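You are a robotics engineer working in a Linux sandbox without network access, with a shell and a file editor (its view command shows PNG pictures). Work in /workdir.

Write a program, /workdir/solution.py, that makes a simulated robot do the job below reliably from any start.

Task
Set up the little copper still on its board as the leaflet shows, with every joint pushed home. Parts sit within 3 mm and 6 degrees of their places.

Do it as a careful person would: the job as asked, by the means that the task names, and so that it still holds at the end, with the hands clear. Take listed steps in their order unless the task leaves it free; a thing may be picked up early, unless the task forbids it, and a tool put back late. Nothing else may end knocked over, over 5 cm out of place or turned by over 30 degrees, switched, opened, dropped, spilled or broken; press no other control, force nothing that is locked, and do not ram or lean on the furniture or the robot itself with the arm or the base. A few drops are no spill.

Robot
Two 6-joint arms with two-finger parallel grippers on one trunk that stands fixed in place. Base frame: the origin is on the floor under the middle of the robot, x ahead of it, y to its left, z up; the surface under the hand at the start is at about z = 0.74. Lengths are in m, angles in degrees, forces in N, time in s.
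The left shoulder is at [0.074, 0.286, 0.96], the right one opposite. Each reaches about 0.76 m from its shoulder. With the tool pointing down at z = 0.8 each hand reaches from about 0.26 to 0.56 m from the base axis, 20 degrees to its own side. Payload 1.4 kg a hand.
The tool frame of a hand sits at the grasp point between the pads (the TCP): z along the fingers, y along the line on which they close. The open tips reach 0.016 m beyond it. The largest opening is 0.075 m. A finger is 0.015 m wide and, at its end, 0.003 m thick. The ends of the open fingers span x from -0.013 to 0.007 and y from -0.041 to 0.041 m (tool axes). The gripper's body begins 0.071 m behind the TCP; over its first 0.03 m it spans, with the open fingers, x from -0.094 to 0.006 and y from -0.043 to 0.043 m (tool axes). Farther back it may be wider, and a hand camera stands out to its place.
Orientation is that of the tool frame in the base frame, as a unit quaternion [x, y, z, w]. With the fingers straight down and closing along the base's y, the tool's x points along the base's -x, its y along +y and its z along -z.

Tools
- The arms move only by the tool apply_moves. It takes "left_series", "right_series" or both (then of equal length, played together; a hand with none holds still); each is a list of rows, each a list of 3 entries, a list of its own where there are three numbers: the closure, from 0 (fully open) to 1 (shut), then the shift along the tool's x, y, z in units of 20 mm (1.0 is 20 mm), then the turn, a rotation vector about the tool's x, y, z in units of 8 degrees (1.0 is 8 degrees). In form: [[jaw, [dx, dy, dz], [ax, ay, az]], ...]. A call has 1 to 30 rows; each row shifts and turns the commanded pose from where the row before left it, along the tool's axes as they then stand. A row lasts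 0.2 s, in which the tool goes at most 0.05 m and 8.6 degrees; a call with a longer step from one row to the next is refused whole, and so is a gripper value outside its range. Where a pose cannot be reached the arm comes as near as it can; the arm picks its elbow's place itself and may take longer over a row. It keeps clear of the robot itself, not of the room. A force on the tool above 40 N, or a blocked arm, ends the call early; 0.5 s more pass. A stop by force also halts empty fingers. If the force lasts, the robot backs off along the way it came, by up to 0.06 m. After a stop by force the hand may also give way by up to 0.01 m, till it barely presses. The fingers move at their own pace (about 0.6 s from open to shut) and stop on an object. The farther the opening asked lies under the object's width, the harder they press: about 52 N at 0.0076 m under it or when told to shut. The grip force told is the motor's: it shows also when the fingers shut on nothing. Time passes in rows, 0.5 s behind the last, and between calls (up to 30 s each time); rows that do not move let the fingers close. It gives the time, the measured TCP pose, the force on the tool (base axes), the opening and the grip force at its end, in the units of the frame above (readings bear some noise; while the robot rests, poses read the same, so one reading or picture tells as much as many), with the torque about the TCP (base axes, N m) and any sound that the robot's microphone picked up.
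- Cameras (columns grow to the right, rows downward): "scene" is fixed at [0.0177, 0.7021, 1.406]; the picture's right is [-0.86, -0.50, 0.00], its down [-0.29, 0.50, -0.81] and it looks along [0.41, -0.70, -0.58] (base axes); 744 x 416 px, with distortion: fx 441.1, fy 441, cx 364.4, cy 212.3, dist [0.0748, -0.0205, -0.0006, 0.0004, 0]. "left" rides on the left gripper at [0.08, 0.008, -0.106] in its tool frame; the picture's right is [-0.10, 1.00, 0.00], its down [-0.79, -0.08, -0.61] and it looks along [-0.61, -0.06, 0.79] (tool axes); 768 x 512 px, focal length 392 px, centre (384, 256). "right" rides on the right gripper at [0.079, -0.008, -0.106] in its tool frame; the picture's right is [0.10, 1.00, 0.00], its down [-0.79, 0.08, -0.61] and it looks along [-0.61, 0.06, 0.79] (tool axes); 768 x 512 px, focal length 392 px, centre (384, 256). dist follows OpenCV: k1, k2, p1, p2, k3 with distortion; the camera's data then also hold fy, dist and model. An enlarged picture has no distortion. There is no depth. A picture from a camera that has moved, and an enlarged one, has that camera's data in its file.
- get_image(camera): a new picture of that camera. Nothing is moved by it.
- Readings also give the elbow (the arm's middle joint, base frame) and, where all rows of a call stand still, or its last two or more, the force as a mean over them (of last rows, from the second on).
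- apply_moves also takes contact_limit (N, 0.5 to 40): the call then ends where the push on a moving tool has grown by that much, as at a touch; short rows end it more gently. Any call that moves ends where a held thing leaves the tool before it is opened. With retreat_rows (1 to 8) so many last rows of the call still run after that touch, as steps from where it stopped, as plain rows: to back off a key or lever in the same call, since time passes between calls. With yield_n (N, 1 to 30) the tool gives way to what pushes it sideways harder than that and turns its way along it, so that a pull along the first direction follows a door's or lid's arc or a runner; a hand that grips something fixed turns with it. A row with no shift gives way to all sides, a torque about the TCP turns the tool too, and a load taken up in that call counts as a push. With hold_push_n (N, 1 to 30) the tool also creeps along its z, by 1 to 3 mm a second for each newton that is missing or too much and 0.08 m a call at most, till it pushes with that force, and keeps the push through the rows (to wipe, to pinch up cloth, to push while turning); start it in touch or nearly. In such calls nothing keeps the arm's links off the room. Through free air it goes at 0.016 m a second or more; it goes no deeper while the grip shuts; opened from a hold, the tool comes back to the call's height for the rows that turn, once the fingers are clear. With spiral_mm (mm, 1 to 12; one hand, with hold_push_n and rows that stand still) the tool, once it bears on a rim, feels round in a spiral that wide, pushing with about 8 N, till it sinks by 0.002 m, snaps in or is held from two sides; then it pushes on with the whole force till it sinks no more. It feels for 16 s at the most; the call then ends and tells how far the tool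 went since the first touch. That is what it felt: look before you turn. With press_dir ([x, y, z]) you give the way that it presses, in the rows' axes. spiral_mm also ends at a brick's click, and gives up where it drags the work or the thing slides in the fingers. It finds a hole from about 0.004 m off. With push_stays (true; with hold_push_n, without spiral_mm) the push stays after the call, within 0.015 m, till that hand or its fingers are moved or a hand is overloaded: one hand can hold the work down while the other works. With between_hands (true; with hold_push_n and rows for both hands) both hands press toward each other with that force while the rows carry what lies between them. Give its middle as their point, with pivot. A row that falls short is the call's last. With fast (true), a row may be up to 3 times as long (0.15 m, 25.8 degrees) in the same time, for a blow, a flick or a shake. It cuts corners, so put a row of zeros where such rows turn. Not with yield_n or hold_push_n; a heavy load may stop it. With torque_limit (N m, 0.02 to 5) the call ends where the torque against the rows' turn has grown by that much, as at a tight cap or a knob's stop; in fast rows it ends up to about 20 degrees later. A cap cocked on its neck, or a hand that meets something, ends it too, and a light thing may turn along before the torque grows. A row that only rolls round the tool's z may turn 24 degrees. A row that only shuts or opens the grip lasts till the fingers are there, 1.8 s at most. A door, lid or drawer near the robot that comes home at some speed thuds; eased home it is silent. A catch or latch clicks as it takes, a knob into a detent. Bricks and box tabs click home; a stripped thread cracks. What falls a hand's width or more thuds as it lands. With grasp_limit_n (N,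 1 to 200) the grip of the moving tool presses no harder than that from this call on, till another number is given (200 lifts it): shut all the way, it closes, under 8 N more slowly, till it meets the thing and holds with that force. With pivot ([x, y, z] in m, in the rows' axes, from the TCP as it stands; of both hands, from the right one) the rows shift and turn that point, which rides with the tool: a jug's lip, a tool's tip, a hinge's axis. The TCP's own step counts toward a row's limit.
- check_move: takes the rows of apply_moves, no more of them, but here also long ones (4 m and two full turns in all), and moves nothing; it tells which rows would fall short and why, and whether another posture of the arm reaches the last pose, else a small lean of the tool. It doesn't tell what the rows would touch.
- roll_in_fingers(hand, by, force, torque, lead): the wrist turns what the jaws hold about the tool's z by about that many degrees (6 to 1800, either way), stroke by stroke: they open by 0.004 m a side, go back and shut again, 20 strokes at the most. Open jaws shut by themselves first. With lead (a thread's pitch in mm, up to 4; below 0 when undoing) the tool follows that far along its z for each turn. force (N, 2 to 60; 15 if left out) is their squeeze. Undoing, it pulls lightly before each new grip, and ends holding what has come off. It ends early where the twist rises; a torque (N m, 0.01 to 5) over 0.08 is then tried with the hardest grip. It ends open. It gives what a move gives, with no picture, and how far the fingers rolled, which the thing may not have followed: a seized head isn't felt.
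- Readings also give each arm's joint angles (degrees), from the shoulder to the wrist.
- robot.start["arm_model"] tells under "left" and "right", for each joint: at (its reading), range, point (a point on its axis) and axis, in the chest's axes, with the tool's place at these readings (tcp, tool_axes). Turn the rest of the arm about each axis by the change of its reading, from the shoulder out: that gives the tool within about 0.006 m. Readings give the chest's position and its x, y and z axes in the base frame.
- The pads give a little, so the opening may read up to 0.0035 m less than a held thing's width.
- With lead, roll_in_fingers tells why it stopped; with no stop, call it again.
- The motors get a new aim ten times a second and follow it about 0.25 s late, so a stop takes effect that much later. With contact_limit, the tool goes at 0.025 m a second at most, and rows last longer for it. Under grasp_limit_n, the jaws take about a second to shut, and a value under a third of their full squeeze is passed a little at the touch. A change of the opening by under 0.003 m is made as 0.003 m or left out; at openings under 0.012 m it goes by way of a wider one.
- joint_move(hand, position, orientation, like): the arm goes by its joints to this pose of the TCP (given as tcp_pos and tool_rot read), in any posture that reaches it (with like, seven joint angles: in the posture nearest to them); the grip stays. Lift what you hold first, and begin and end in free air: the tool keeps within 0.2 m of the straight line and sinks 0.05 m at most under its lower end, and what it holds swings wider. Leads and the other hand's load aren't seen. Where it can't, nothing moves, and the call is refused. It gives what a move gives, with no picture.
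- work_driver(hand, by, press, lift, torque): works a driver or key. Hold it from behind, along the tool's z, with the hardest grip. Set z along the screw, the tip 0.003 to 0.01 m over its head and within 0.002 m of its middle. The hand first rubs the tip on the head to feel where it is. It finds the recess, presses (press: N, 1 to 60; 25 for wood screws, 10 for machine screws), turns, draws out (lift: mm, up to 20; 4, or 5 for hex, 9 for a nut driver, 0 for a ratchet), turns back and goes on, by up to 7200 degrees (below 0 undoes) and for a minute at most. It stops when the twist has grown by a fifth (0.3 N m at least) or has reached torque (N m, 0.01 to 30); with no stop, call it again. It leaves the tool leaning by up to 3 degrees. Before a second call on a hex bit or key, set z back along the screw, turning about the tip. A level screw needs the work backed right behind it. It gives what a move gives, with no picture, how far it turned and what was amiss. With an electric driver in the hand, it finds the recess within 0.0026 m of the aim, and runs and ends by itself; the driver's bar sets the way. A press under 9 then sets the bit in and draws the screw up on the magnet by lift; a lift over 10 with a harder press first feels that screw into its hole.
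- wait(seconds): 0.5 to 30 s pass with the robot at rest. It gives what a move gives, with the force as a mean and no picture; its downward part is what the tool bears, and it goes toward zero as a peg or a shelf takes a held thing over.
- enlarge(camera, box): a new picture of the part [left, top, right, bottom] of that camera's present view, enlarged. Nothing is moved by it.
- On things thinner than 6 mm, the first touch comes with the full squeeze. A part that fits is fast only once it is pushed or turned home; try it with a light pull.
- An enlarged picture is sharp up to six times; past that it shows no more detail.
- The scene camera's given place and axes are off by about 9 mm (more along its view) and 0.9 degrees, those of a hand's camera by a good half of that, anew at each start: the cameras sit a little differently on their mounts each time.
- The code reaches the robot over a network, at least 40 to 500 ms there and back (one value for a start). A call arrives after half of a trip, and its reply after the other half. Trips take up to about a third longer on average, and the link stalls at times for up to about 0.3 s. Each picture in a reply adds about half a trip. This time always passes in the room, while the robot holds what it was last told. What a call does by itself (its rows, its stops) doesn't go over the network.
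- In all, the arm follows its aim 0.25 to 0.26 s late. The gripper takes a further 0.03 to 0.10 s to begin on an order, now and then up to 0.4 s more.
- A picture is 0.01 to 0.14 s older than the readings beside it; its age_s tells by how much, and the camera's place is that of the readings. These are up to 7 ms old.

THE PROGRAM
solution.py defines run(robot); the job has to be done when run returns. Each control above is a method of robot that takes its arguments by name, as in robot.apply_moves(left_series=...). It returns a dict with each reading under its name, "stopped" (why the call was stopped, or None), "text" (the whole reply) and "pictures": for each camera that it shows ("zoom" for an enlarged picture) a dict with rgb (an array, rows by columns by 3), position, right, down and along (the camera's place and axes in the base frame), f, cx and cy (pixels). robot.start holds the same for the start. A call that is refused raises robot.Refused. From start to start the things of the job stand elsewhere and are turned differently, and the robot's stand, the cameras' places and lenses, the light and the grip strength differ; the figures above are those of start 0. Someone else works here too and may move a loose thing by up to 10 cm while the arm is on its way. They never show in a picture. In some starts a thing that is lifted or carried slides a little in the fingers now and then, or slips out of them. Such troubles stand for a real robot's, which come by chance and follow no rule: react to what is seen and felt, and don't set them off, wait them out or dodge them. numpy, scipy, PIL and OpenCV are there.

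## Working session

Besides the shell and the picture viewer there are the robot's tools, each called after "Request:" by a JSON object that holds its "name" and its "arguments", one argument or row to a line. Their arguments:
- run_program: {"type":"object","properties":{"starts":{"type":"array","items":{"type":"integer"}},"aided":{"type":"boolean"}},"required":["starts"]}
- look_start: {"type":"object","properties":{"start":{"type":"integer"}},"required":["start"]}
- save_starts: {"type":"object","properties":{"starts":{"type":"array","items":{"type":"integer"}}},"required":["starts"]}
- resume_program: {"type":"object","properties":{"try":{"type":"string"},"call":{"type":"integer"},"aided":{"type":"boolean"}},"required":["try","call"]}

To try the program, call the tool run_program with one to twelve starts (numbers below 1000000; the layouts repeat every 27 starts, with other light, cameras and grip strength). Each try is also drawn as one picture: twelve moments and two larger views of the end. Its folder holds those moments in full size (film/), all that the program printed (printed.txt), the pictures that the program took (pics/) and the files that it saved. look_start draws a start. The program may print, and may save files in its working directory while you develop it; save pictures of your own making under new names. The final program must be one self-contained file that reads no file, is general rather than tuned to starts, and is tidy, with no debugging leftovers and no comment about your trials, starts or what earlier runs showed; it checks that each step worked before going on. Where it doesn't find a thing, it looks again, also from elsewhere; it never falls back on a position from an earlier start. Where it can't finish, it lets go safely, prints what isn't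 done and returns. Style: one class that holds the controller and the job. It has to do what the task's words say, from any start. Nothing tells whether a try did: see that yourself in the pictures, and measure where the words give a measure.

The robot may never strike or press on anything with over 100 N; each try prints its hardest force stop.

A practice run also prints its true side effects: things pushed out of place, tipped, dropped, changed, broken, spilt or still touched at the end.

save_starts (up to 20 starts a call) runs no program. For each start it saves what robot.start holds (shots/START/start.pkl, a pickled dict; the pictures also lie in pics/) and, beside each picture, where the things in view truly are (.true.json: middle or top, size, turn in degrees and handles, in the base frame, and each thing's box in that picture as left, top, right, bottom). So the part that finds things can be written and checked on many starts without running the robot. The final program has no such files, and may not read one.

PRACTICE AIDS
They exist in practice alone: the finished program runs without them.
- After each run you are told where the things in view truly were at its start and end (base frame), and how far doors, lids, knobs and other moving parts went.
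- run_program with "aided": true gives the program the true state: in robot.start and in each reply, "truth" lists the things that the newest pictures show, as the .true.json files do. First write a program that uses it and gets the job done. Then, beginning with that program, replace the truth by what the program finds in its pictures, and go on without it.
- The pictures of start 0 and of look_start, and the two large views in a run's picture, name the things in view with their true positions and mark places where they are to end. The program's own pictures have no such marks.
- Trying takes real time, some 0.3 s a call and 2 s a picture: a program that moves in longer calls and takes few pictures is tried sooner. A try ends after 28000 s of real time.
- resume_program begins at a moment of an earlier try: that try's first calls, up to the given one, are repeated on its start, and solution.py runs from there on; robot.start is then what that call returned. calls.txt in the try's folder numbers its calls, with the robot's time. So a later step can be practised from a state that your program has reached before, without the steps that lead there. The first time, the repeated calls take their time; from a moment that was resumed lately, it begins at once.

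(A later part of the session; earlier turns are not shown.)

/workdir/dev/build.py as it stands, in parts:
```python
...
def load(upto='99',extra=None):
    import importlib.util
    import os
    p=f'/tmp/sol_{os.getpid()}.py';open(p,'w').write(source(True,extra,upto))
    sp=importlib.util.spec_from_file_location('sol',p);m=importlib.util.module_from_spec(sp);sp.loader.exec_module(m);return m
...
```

View /workdir/runs/012_start15/film.png

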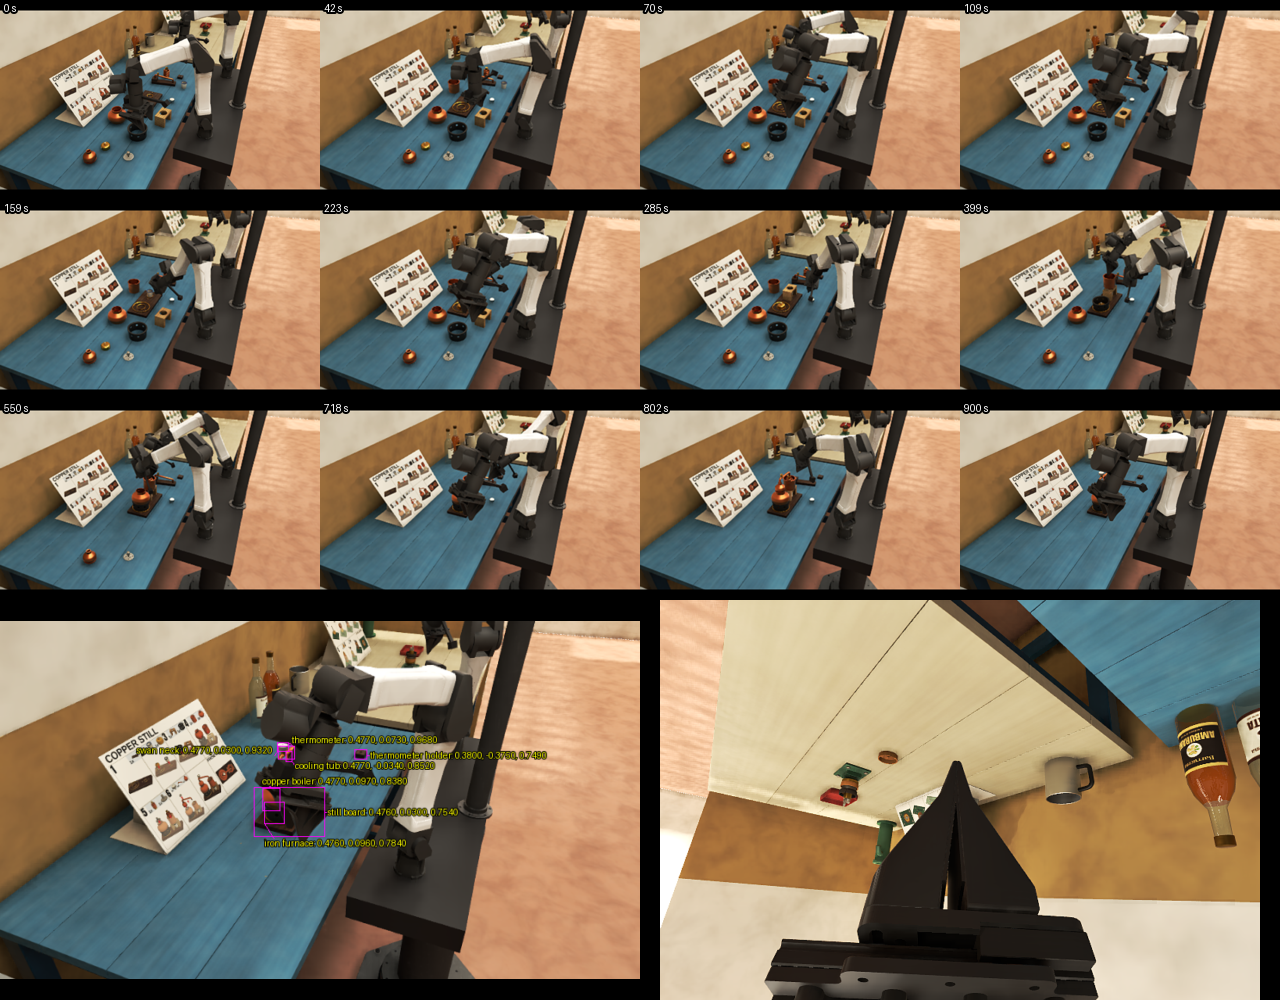

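```bash
cd /workdir && for r in 012_start0 012_start7; do grep -E "=====|plan|gripped|touch|released|line up|end;" runs/$r/log.txt | cut -c1-200; grep -B12 Traceback runs/$r/log.txt | cut -c1-250;  done; python3 - <<'EOF'
import pickle
for r in ('012_start0','012_start7'):
    T=pickle.load(open(f'/workdir/runs/{r}/tape.pkl','rb'))[0]
    for t in T[-4:]: print(t[0],t[1],t[2]['t'],t[2]['left_tcp_pos'],t[2]['left_gripper_width'],t[2]['left_gripper_force'])
    print(T[-1][2]['text'])
EOF
```

```text
[50 87s] ===== cup (resume at call 50)
[50 87s] plan cup right seat cost 0.00 grasp [ 0.  0. 36.] w 40 tilt 0 q [-30.  52.  73.  53.  89.  -6.] -> [28. 49. 75. 55. 90. -5.] goal [ 0.43 -0.11  0.76]
[65 112s] gripped cup width 37.8 of 40.5 [ 1.35  0.72 -0.02  2.28 -0.94 -1.61]
[78 132s] line up cup h 35 miss [-2.96  3.42 -4.78] [0.97 8.3  0.49]
[85 138s] line up cup h 35 miss [-0.14 -1.75  1.06] [-0.3   0.83 -0.02]
[92 142s] line up cup h 35 miss [-0.47  0.14  0.02] [-0.04 -0.06  0.06]
[103 152s] line up cup h 10 miss [0.67 0.71 2.52] [-0.42  1.19  1.03]
[107 159s] touch True off [-1.44  0.71  0.43] [-0.16  0.13  0.18] [-2.6 -0.7 -0.1]
[117 163s] released off [ 0.14 -0.46 -1.32] [-0.46  0.22  0.04] TRUE(117) cup rel [65.12  0.59] z [18. 60.] tilt 0 yaw 79.0 est [65.3  0.2] lean 0.4
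[117 163s] ===== burner (resume at call 117)
[117 163s] plan burner left seat cost 1.30 grasp [ 0.  0. 16.] w 44 tilt 20 q [23. 70. 42. 46. 91.  5.] -> [37. 41. 94. 24. 90.  0.] goal [0.42 0.02 0.76]
[132 191s] gripped burner width 42.9 of 44.0 [-0.72  0.91 -0.37  4.54 -2.09 -4.8 ]
[145 211s] line up burner h 35 miss [ 0.97 -0.8  -1.45] [-0.36 -0.07 -0.16]
[156 221s] line up burner h 10 miss [ 1.6  -0.8   1.01] [-0.2  -0.34 -0.1 ]
[163 225s] line up burner h 10 miss [ 0.43  0.09 -0.78] [-0.07 -0.08 -0.07]
[167 232s] touch False off [-0.24 -0.8  -0.72] [ 0.09 -0.18  0.03] [-0.4  0.5  1.9]
[177 236s] released off [ 0.71  0.07 -0.34] [ 0.08  0.1  -0.  ] TRUE(177) burner rel [-65.07   0.41] z [18. 53.] tilt 0 yaw -57.0 est [-65.01   0.74] lean 0.2
[177 236s] ===== stand (resume at call 177)
[177 236s] plan stand right seat cost 0.56 grasp [ 0.  0. 58.] w 58 tilt 0 q [ 12.  18. 126.  34.  89. -84.] -> [ 32.  42.  81.  55.  90. -61.] goal [ 0.43 -0.11  0.76]
[188 256s] gripped stand width 57.6 of 58.0 [ 0.35 -0.56  0.04 -2.28 -1.18 -2.65]
[202 280s] line up stand h 65 miss [0.02 0.19 0.5 ] [-0.12 -0.23 -0.1 ]
[213 291s] line up stand h 14 miss [-0.05  0.82  0.81] [ 0.28  0.13 -0.06]
[217 298s] touch True off [ 0.67 -0.42 -0.61] [ 0.3  -0.2  -0.11] [1.4 1.2 1. ]
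[227 303s] released off [ 0.22 -0.51 -0.27] [0.23 0.02 0.3 ] TRUE(227) stand rel [65.12  0.59] z [18. 82.] tilt 0 yaw 93.0 est [65.65  0.2 ] lean 0.0
[227 303s] ===== furnace (resume at call 227)
[227 303s] plan furnace left seat cost 0.00 grasp [ 0.  47.5 47. ] w 7 tilt 0 q [ 10.  19. 128.  32.  89.  -3.] -> [30. 57. 58. 64. 89.  3.] goal [0.42 0.02 0.76]
[241 327s] gripped furnace width 7.0 of 7.0 [ 0.18 -0.81 -0.2  -3.33  0.55  3.07]
[253 348s] line up furnace h 58 miss [-2.06 -1.72  1.47] [-1.31  0.76 -0.41]
[260 353s] line up furnace h 58 miss [-0.94  0.61 -2.3 ] [-0.32  0.2   0.07]
[271 364s] line up furnace h 10 miss [-0.34 -0.49  1.6 ] [-0.61  0.06  0.18]
[275 371s] touch True off [1.66 0.85 3.8 ] [-0.21 -0.42 -0.28] [-1.9  0.7 -2.3]
[285 375s] released off [ 0.64  0.39 -0.35] [-0.03 -0.   -0.04] TRUE(285) furnace rel [-65.07   0.41] z [18. 70.] tilt 0 yaw -172.0 est [-65.37   0.66] lean 0.1
[285 375s] ===== tub (resume at call 285)
[285 375s] plan tub right seat cost 0.03 grasp [ 0.  36.5 72.5] w 5 tilt 20 q [ 9. 41. 85. 33. 90.  1.] -> [32. 23. 95. 40. 89. -1.] goal [ 0.43 -0.11  0.81]
[298 397s] gripped tub width 5.4 of 5.0 [ 0.05  0.36 -1.04  0.39 -2.88  0.94]
[310 414s] line up tub h 32 miss [ 0.47 -0.09  1.12] [-0.06 -0.37 -1.6 ]
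[320 423s] line up tub h 12 miss [-0.25 -0.28  0.25] [-0.17  0.1  -2.93]
[327 428s] line up tub h 12 miss [-0.16  0.31  0.51] [-0.11 -0.01 -1.12]
[331 435s] touch True off [ 0.2   0.33 -1.02] [ 0.2  -0.15 -0.31] [1.2 0.8 1.7]
[341 440s] released off [ 0.66  0.1  -0.48] [ 0.02  0.14 -0.1 ] TRUE(341) tub rel [65.12  0.59] z [ 74. 151.] tilt 0 yaw 60.0 est [64.99  0.91] lean 0.2
[341 440s] ===== boiler (resume at call 341)
[341 440s] plan boiler left seat cost 0.11 grasp [ 0.  0. 70.] w 56 tilt 10 q [18. 34. 96. 38. 90.  1.] -> [37. 43. 66. 60. 89.  0.] goal [0.42 0.02 0.8 ]
[352 460s] gripped boiler width 55.7 of 56.0 [-0.44  0.14  2.21  1.77  4.22  2.67]
[367 480s] line up boiler h 32 miss [-0.25 -1.7  -1.26] [-0.3  -0.04 -0.09]
[374 485s] line up boiler h 32 miss [-1.36  0.06 -1.21] [-0.13  0.37 -0.1 ]
[385 495s] line up boiler h 12 miss [-0.65  1.23 -1.34] [ 0.09 -0.16  0.29]
[389 501s] touch True off [-1.06  0.65  2.33] [0.02 0.25 0.18] [-2.8  2.  -2.8]
[399 506s] released off [-0.67 -0.3  -1.81] [-0.19 -0.05 -0.05] TRUE(399) boiler rel [-65.07   0.41] z [ 60. 136.] tilt 0 yaw 163.0 est [-65.29  -0.05] lean 0.2
[399 506s] ===== worm (resume at call 399)
[399 506s] plan worm right seat cost 0.28 grasp [ 0.  0. 75.] w 21 tilt 50 q [-9. 55. 73.  1. 87. -3.] -> [ 28.   3. 131.  -6.  93.   3.] goal [ 0.43 -0.11  0.83]
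[411 528s] gripped worm width 20.2 of 21.0 [ 0.61  0.05 -0.08  2.07  2.32  1.03]
[425 552s] line up worm h 88 miss [ 0.35  0.47 -0.33] [-0.14 -0.05  0.23]
[433 560s] line up worm h 15 miss [-0.22 -0.21  0.03] [-0.23  0.21 -0.07]
[437 567s] touch True off [ 0.75 -0.02  0.29] [ 0.1  -0.25  0.13] [-0.2  0.5  0.8]
[478 594s] released off [-0.22  0.07  0.44] [-0.02  0.07 -0.33] TRUE(478) worm rel [64.02 -1.35] z [ 86. 168.] tilt 0 yaw -67.0 est [64.66  0.34] lean 0.2
[478 594s] ===== sieve (resume at call 478)
[478 594s] plan sieve left seat cost 0.02 grasp [ 0.  0. 25.] w 14 tilt 10 q [-16.  50.  79.  39.  89.  -2.] -> [37. 42. 64. 61. 89. -1.] goal [0.42 0.02 0.86]
[489 615s] gripped sieve width 12.8 of 14.0 [ 1.04  0.57 -0.52  0.52 -0.3   4.85]
[502 635s] line up sieve h 40 miss [-0.8   0.8  -1.85] [0.58 0.82 0.11]
[513 645s] line up sieve h 20 miss [-0.96 -0.21 -2.81] [0.13 0.36 0.2 ]
[517 652s] touch True off [-0.25 -0.41 12.41] [-0.05 -0.14  0.05] [-1.   1.  -1.2]
[527 656s] released off [ 0.54 -1.04  0.56] [ 0.2   0.12 -0.05] TRUE(527) sieve rel [-64.12  -0.65] z [121. 153.] tilt 0 yaw -153.0 est [-63.91   0.84] lean 0.0
[527 656s] ===== dome (resume at call 527)
[527 656s] plan dome left seat cost 0.22 grasp [ 0.  0. 55.] w 21 tilt 10 q [-11.   9. 136.  22.  89.  -2.] -> [37. 43. 55. 71. 89.  0.] goal [0.42 0.02 0.87]
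[537 674s] gripped dome width 19.8 of 21.0 [ 1.81  0.67  3.11 -0.62 -5.11  1.14]
    return self.seat(plan.arm, name, plan.goal)
[540 679s] end; real 476 s, cpu 56 s
[527 656s] released off [ 0.54 -1.04  0.56] [ 0.2   0.12 -0.05] TRUE(527) sieve rel [-64.12  -0.65] z [121. 153.] tilt 0 yaw -153.0 est [-63.91   0.84] lean 0.0
[527 656s] ===== dome (resume at call 527)
[527 656s] plan dome left seat cost 0.22 grasp [ 0.  0. 55.] w 21 tilt 10 q [-11.   9. 136.  22.  89.  -2.] -> [37. 43. 55. 71. 89.  0.] goal [0.42 0.02 0.87]
[531 666s] look 64 ['left'] boar:137/0.95 dome:916/0.78
[531 666s]       left surprise [-0.01 -0.31 -0.46] [-0.1  -0.03 -0.01] F [0.  1.  0.7] w 36.8
[533 668s] look 65 ['left'] boar:90/0.96 dome:990/0.73
[533 668s]       left surprise [ 0.03 -0.04 -0.22] [-0.05 -0.01  0.01] F [-0.1 -0.4  0.3] w 36.8
[537 674s] gripped dome width 19.8 of 21.0 [ 1.81  0.67  3.11 -0.62 -5.11  1.14]
[539 676s] look 66 ['left'] boar:123/0.95 dome:865/0.75
[539 676s]       left surprise [-0.26 -0.13 -0.32] [ 0.1   0.09 -0.09] F [ 0.3 -0.2 -2.1] w 19.8
[539 676s]       grip change [-0.89 -0.17  0.65] [ 0.12  0.01 -0.02] sd [0.18 0.15 0.31] [0.54 0.34 2.46] TRUE(539) dome rel [-392.7   -98.58] z [31. 93.] tilt 1 yaw 64.0 est [-394.51  -98.13] lean 0.6
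[540 679s]    call apply_moves {} stopped: stopped in row 15 (left hand): the held thing left the tool; the commanded pose is now the measured one | heard: thud
[540 679s] Traceback (most recent call last):
[50 87s] ===== cup (resume at call 50)
[50 87s] plan cup right seat cost 0.00 grasp [ 0.  0. 36.] w 40 tilt 0 q [-45.  46.  85.  48.  89.  -3.] -> [ 35.  34. 102.  43.  90.  -1.] goal [ 0.34 -0.1   0.76]
[53 97s] plan cup right seat cost 0.00 grasp [ 0.  0. 36.] w 40 tilt 0 q [-51.  56.  67.  56.  89.   0.] -> [ 35.  34. 102.  43.  90.  -1.] goal [ 0.34 -0.1   0.76]
[56 100s] plan cup right seat cost 0.00 grasp [ 0.  0. 36.] w 40 tilt 0 q [-53.  57.  63.  58.  89.   0.] -> [ 35.  34. 102.  43.  90.  -1.] goal [ 0.34 -0.1   0.76]
[59 103s] ===== burner (resume at call 59)
[59 103s] plan burner right seat cost 1.32 grasp [ 0.  0. 16.] w 44 tilt 20 q [30. 64. 53. 41. 91.  4.] -> [ 48.  37. 101.  21.  91.   2.] goal [0.35 0.02 0.76]
[73 127s] gripped burner width 42.9 of 44.0 [-0.37 -0.49 -0.41 -2.29  4.78 -0.57]
[87 145s] line up burner h 35 miss [0.12 1.98 0.16] [ 0.48 -0.46  0.14]
[94 150s] line up burner h 35 miss [-0.58 -0.74 -1.35] [-0.05  0.16 -0.02]
[105 160s] line up burner h 10 miss [-0.47 -0.35 -0.48] [-0.08  0.18 -0.39]
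[109 167s] touch True off [0.23 0.   0.16] [-0.19 -0.01  0.07] [0.9 0.9 2.1]
[119 171s] released off [ 0.32  0.01 -0.38] [-0.    0.03 -0.02] TRUE(119) burner rel [-65.28   0.31] z [18. 53.] tilt 0 yaw -25.0 est [-65.04   0.32] lean 0.1
[119 171s] ===== stand (resume at call 119)
[119 171s] plan stand right seat cost 0.26 grasp [ 0.  0. 58.] w 58 tilt 10 q [ 24.  18. 129.  38.  97. -47.] -> [ 43.  36.  96.  55.  96. -42.] goal [ 0.34 -0.1   0.76]
[130 190s] gripped stand width 57.6 of 58.0 [-0.9  -0.23 -0.51 -1.61  8.49  0.95]
[143 207s] line up stand h 65 miss [-0.28 -1.51  0.76] [-0.12  0.02  0.12]
[150 212s] line up stand h 65 miss [-0.22  0.17 -0.42] [ 0.2   0.24 -0.17]
[161 224s] line up stand h 14 miss [ 1.11  0.08 -0.22] [ 0.18 -0.25 -0.03]
[165 231s] touch True off [ 0.5  -0.42 -0.36] [-0.11  0.17  0.05] [-0.9 -0.8  1.2]
[175 235s] released off [ 0.22  0.35 -0.3 ] [0.07 0.   0.07] TRUE(175) stand rel [65.19  0.68] z [18. 82.] tilt 0 yaw 85.0 est [64.67  0.19] lean 0.0
[175 235s] ===== furnace (resume at call 175)
[175 235s] plan furnace right seat cost 0.01 grasp [ 0.  47.5 47. ] w 7 tilt 10 q [24. 50. 74. 45. 90.  2.] -> [54. 42. 85. 42. 89. -1.] goal [0.35 0.02 0.76]
[189 260s] gripped furnace width 6.9 of 7.0 [ 0.23  0.24 -0.03 -3.85 -0.06  6.13]
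[202 277s] line up furnace h 58 miss [0.93 2.01 0.87] [ 0.1  -0.33 -0.2 ]
[209 282s] line up furnace h 58 miss [-1.29  0.41  0.9 ] [ 0.05  0.29 -0.38]
[220 294s] line up furnace h 10 miss [1.21 0.35 0.79] [-0.03 -0.23 -0.07]
[224 300s] touch False off [-0.07 -0.07 -0.66] [-0.07 -0.08  0.06] [ 0.1 -0.6  0.7]
[234 305s] released off [ 0.29  0.11 -0.25] [ 0.11 -0.04 -0.08] TRUE(234) furnace rel [-65.28   0.31] z [18. 70.] tilt 0 yaw 108.0 est [-65.08   0.27] lean 0.0
[234 305s] ===== tub (resume at call 234)
[234 305s] plan tub right seat cost 0.03 grasp [ 0.  36.5 72.5] w 5 tilt 20 q [-3. 33. 99. 27. 89.  0.] -> [ 29.   7. 117.  35.  91.   3.] goal [ 0.34 -0.1   0.81]
[248 327s] gripped tub width 5.6 of 5.0 [-0.48  0.87 -0.21  0.96  2.27 -1.98]
[260 344s] line up tub h 32 miss [1.17 1.01 0.07] [ 0.43 -0.02 -0.38]
[267 349s] line up tub h 32 miss [ 0.22 -0.4   0.47] [ 0.03  0.05 -0.29]
[278 359s] line up tub h 12 miss [-0.18  0.98  0.16] [0.22 0.1  0.99]
[282 366s] touch True off [ 0.11  0.71 -0.64] [ 0.15 -0.18  0.38] [ 1.  -1.2  1. ]
[292 370s] released off [ 0.07  0.83 -0.33] [0.07 0.07 0.05] TRUE(292) tub rel [64.19  0.6 ] z [ 74. 151.] tilt 0 yaw 45.0 est [63.9   0.22] lean 0.1
[292 370s] ===== boiler (resume at call 292)
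[292 370s] plan boiler left seat cost 0.11 grasp [ 0.  0. 70.] w 56 tilt 10 q [ 20.  20. 118.  30.  88.  -6.] -> [43. 30. 88. 51. 89. -1.] goal [0.35 0.03 0.8 ]
[303 390s] gripped boiler width 55.7 of 56.0 [ 0.14  0.47  1.8   2.34 -1.57  1.07]
    return self.seat(plan.arm, name, plan.goal)
[306 395s] end; real 269 s, cpu 38 s
[292 370s] released off [ 0.07  0.83 -0.33] [0.07 0.07 0.05] TRUE(292) tub rel [64.19  0.6 ] z [ 74. 151.] tilt 0 yaw 45.0 est [63.9   0.22] lean 0.1
[292 370s] ===== boiler (resume at call 292)
[292 370s] plan boiler left seat cost 0.11 grasp [ 0.  0. 70.] w 56 tilt 10 q [ 20.  20. 118.  30.  88.  -6.] -> [43. 30. 88. 51. 89. -1.] goal [0.35 0.03 0.8 ]
[296 380s] look 36 ['left'] boar:930/0.77 burn:207/0.86 furn:1006/0.88 boil:1396/0.86 dome:256/0.81 stan:128/0.96 tub:116/0.90
[296 380s]       left surprise [-0.26 -1.03 -0.14] [-0.08  0.12 -0.18] F [ 0.6 -0.4  0.9] w 72.3
[299 384s] look 37 ['left'] boar:794/0.72 burn:174/0.80 furn:761/0.92 boil:1389/0.86 dome:238/0.72 stan:68/0.76 tub:49/1.00
[299 384s]       left surprise [-0.11 -0.03 -0.34] [-0.02  0.03 -0.05] F [-1.6 -0.2 -0.1] w 72.3
[303 390s] gripped boiler width 55.7 of 56.0 [ 0.14  0.47  1.8   2.34 -1.57  1.07]
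[305 392s] look 38 ['left'] boar:920/0.80 burn:200/0.84 furn:1069/0.88 boil:1179/0.79 dome:135/0.72 stan:86/0.94 tub:72/1.00
[305 392s]       left surprise [-0.43 -0.04 -0.51] [ 0.06  0.14 -0.01] F [-0.1  0.1 -4.5] w 55.7
[305 392s]       grip change [0.24 0.12 0.27] [-0.13  0.08  0.04] sd [0.16 0.13 0.14] [0.46 0.16 2.46] TRUE(305) boiler rel [-232.86   -0.3 ] z [ 31. 108.] tilt 0 yaw -5.0 est [-233.49    0.33] lean 0.4
[306 395s]    call apply_moves {} stopped: stopped in row 9 (left hand): the held thing left the tool; the commanded pose is now the measured one | heard: thud
[306 395s] Traceback (most recent call last):
wait {'seconds': 0.5} 673.5 [0.3091, 0.3485, 0.8074] 0.0198 51.5
apply_moves {} 675.5 [0.3074, 0.3487, 0.8406] 0.0198 51.8Traceback (most recent call last):
  File "<stdin>", line 4, in <module>
KeyError: 't'
```

```bash
cd /workdir; ls; wc -l src/*.py dev/*.py; ls runs; cat src/10_head.py src/20_shapes.py
```

```text
dev
old
pics
runs
shots
solution.py
src
start0
    20 src/10_head.py
    78 src/20_shapes.py
   279 src/30_geom.py
   286 src/40_vision.py
   241 src/50_arm.py
    86 src/60_parts.py
    81 src/70_find.py
   281 src/80_class.py
    56 src/82_survey.py
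   220 src/84_handle.py
    32 src/86_job.py
   168 src/95_debug.py
    23 dev/build.py
    36 dev/collect.py
    57 dev/common.py
    13 dev/grab.py
    45 dev/hough.py
    46 dev/kin0.py
     9 dev/ortho.py
    27 dev/plot_layouts.py
    20 dev/r1.py
     8 dev/r2.py
    40 dev/r_finger.py
    21 dev/r_show.py
   111 dev/refine.py
    13 dev/sheet.py
    13 dev/show_hand.py
    34 dev/show_parts.py
    19 dev/t.py
    42 dev/t_arm.py
    38 dev/t_cover.py
    13 dev/t_finger.py
    43 dev/t_gp.py
    15 dev/t_plan.py
    28 dev/t_poses.py
    19 dev/t_scene.py
     7 dev/truth.py
  2568 total
002_start1
003_start0
004_start0
005_start0
005_start11
005_start16
005_start5
006_start0
007_start9
008_start9
009_start15
009_start5
009_start9
010_start9
011_start9
012_start0
012_start15
012_start7
"""Sets up the copper still on its board, in the order of the leaflet.

The arms' readings are only roughly right, so the work is guided by sight: shape models
of the parts are fitted to the edges in the pictures, together with the cameras' poses.
One hand holds a part while the other hand's camera watches it being lined up.
"""
from functools import lru_cache
from types import SimpleNamespace as Rec

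import cv2
import numpy as np
from scipy.linalg import block_diag
from scipy.spatial import ConvexHull
from scipy.spatial.transform import Rotation

MM = 0.001
DEG = np.pi / 180
TABLE_Z = 0.74
UP = np.array([0.0, 0.0, 1.0])
BALL = np.array([v / np.linalg.norm(v) for v in np.mgrid[-1:2, -1:2, -1:2].reshape(3, -1).T if v.any()])

# Shapes, in mm, with the origin under the middle of the foot. A lathe is (centre, outline as
# radius and height, rounding of its edges); a box is (low corner, high corner, rounding).
SHAPES = {
    "board": [
        ("box", (-128, -62, 0), (128, 62, 16.6), 1.8),
        ("lathe", (-65, 0), [(52.1, 16), (52.1, 24.5), (49.4, 24.5), (48, 22.7), (48, 16)], 0.3),
        ("lathe", (-65, 0), [(26.1, 16), (26.1, 24.5), (24.1, 24.5), (22.9, 22.8), (22.9, 16)], 0.3),
        ("lathe", (65, 0), [(20.1, 16), (20.1, 24.5), (18.1, 24.5), (16.9, 22.9), (16.9, 16)], 0.3),
        ("lathe", (27, 0), [(0, 16), (4, 16), (4, 25.7), (2, 28), (0, 28)], 0.3),
        ("lathe", (103, 0), [(0, 16), (4, 16), (4, 25.7), (2, 28), (0, 28)], 0.3)],
    "burner": [
        ("lathe", (0, 0), [(0, 0), (21, 0), (22, 1), (22, 19), (17, 23), (7, 23), (7, 29), (3, 29), (3, 35), (0, 35)], 0.3)],
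    "cup": [
        ("lathe", (0, 0), [(0, 0), (15.2, 0), (16, 1), (16, 8), (19.8, 40.4), (20.4, 40.4), (20.4, 42.3), (16.4, 42.3),
                           (16.4, 40), (13, 4), (0, 4)], 0.4)],
    "furnace": [
        ("lathe", (0, 0), [(44, 0), (46, 0), (47, 1), (47, 46), (51, 46), (51, 52), (46, 52), (44, 50.2)], 0.5)],
    "stand": [
        ("box", (-46, -29, 52), (46, 29, 64), 0.7),
        ("box", (-46, -29, 0), (-30, 29, 52), 0.7),
        ("box", (30, -29, 0), (46, 29, 52), 0.7),
        ("hole", (0, 0), [(20.8, 52), (22, 52), (22, 64), (20.8, 64)], 0.2)],
    "boiler": [
        ("lathe", (0, 0), [(0, 0), (41, 0), (43, 2), (43, 8), (48, 8), (48, 11), (50.2, 17.3), (52.5, 24.3), (53.4, 30.2),
                           (52.3, 36.5), (50.1, 43.6), (47, 48.7), (41.8, 53.4), (35, 58.5), (28, 63), (28, 76), (25, 76),
                           (25, 60.6), (20, 60.6), (20, 58), (48, 40), (40, 4), (0, 4)], 0.4)],
    "tub": [
        ("lathe", (0, 0), [(0, 0), (18.5, 0), (20, 1.5), (20, 7.4), (36.8, 7.4), (36.8, 73.5), (39, 73.5), (39, 76.9),
                           (34, 76.9), (34, 11.3), (5, 11.3), (5, 20.2), (3.3, 21.9), (0, 21.9)], 0.4)],
    "sieve": [
        ("lathe", (0, 0), [(0, 0), (23.2, 0), (24.2, 1), (24.2, 3.3), (23.2, 4.1), (4, 4.1), (4, 18), (7, 18), (7, 31.9),
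                           (0, 31.9)], 0.3)],
    "worm": [
        ("lathe", (0, 0), [(5.5, 0), (18, 0), (18, 12), (5.5, 12)], 0.4),
        ("coil", (0, 0), [(14.5, 16), (22.2, 16), (22.2, 63), (14.5, 63)], 3.5),
        ("lathe", (0, 0), [(0, 67), (10.5, 67), (10.5, 82.2), (8.4, 82.2), (6.5, 80.3), (6.5, 70), (0, 70)], 0.4)],
    "dome": [
        ("lathe", (0, 0), [(21, 0), (23.2, 0), (24.5, 1.3), (24.5, 8), (29, 8), (29, 11), (25, 11), (27.7, 15.2),
                           (29.5, 19.6), (30, 23.6), (29.1, 28.6), (27.6, 33.4), (24.8, 37.6), (19.5, 42), (10.5, 49),
                           (10.5, 61), (8.4, 61), (6.5, 59.1), (6.5, 49), (0, 49), (0, 45), (21, 30)], 0.4)],
    "neck": [
        ("lathe", (-65, 0), [(0, 21), (5, 21), (6, 22), (6, 33), (0, 33)], 0.3),
        ("lathe", (65, 0), [(0, 0), (5, 0), (6, 1), (6, 12), (0, 12)], 0.3),
        ("tube", [(-65, 33), (-65, 43), (-64, 49.5), (-59.8, 53.9), (-53, 54.1), (55.1, 37.6), (61.1, 34.3), (64.3, 28.2),
                  (65, 22), (65, 12)], 6.0),
        ("lathe", (-43.2, 0), [(0, 53), (7, 53), (7, 72.9), (5, 72.9), (3.5, 71.5), (3.5, 60), (0, 60)], 0.3)],
    "thermometer": [
        ("lathe", (0, 0), [(0, 0), (2.4, 0), (3.2, 0.8), (3.2, 13), (15, 13), (15, 24), (0, 24)], 0.5)],
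    "pipe holder": [
        ("box", (-84, -22, 0), (84, 22, 18), 0.7),
        ("box", (-84, -22, 18), (-46, 22, 39), 0.7)],
    "block": [
        ("box", (-18, -18, 0), (18, 18, 18), 0.7),
        ("hole", (0, 0), [(4, 4), (5.5, 4), (5.5, 18), (4, 18)], 0.2)],
    "leaflet": [
        ("hull", [(x, y, z) for x in (-210, 210) for y, z in ((-96, 2), (-93, 0), (68, 263), (65, 265))], 0.0)],
    "bottle": [
        ("lathe", (0, 0), [(0, 0), (36, 0), (36, 170), (15, 215), (15, 275), (0, 275)], 1.0)],
    "unknown": [
        ("box", (150, -900, 0), (900, 900, 100), 0.0),
        ("box", (660, -900, 100), (900, 900, 280), 0.0)],
    "palm": [
        ("box", (-96, -44, -85), (6, 44, -59), 0.0),
        ("box", (-94, -16, -104), (-70, 16, -85), 0.0),
        ("lathe", (-44, 0), [(0, -196), (30, -196), (30, -85), (0, -85)], 0.0)],
    "lens": [
        ("box", (-15, -12, -127), (75, 12, -115), 0.0),
        ("box", (68, -22, -131), (97, 22, -102), 0.0)],
}

# A finger, in the tool's axes with its pad at y = 0: cross-sections as (z, x back, x front, y inner, y outer).
FINGER = [(16, -6.8, 3.6, 0.0, 2.6), (13, -9.7, 5.0, 0.0, 2.8), (6, -15.7, 5.2, 0.0, 3.8), (-2, -21.7, 5.5, 0.0, 5.1),
          (-12, -29.3, 5.5, 0.3, 6.9), (-22, -37.0, 6.0, 0.7, 10.5), (-32, -51.6, 6.0, 1.0, 14.8),
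          (-42, -75.0, 6.0, 1.5, 19.1), (-50, -97.0, 6.0, 2.0, 22.1), (-59, -98.0, 6.0, 2.0, 23.5)]
for _name, _sign in (("finger+", 1), ("finger-", -1)):
    SHAPES[_name] = [("hull", [(x, _sign * y, s[0]) for s in pair for x in s[1:3] for y in s[3:5]], 0.0)
                     for pair in zip(FINGER, FINGER[1:])]
```

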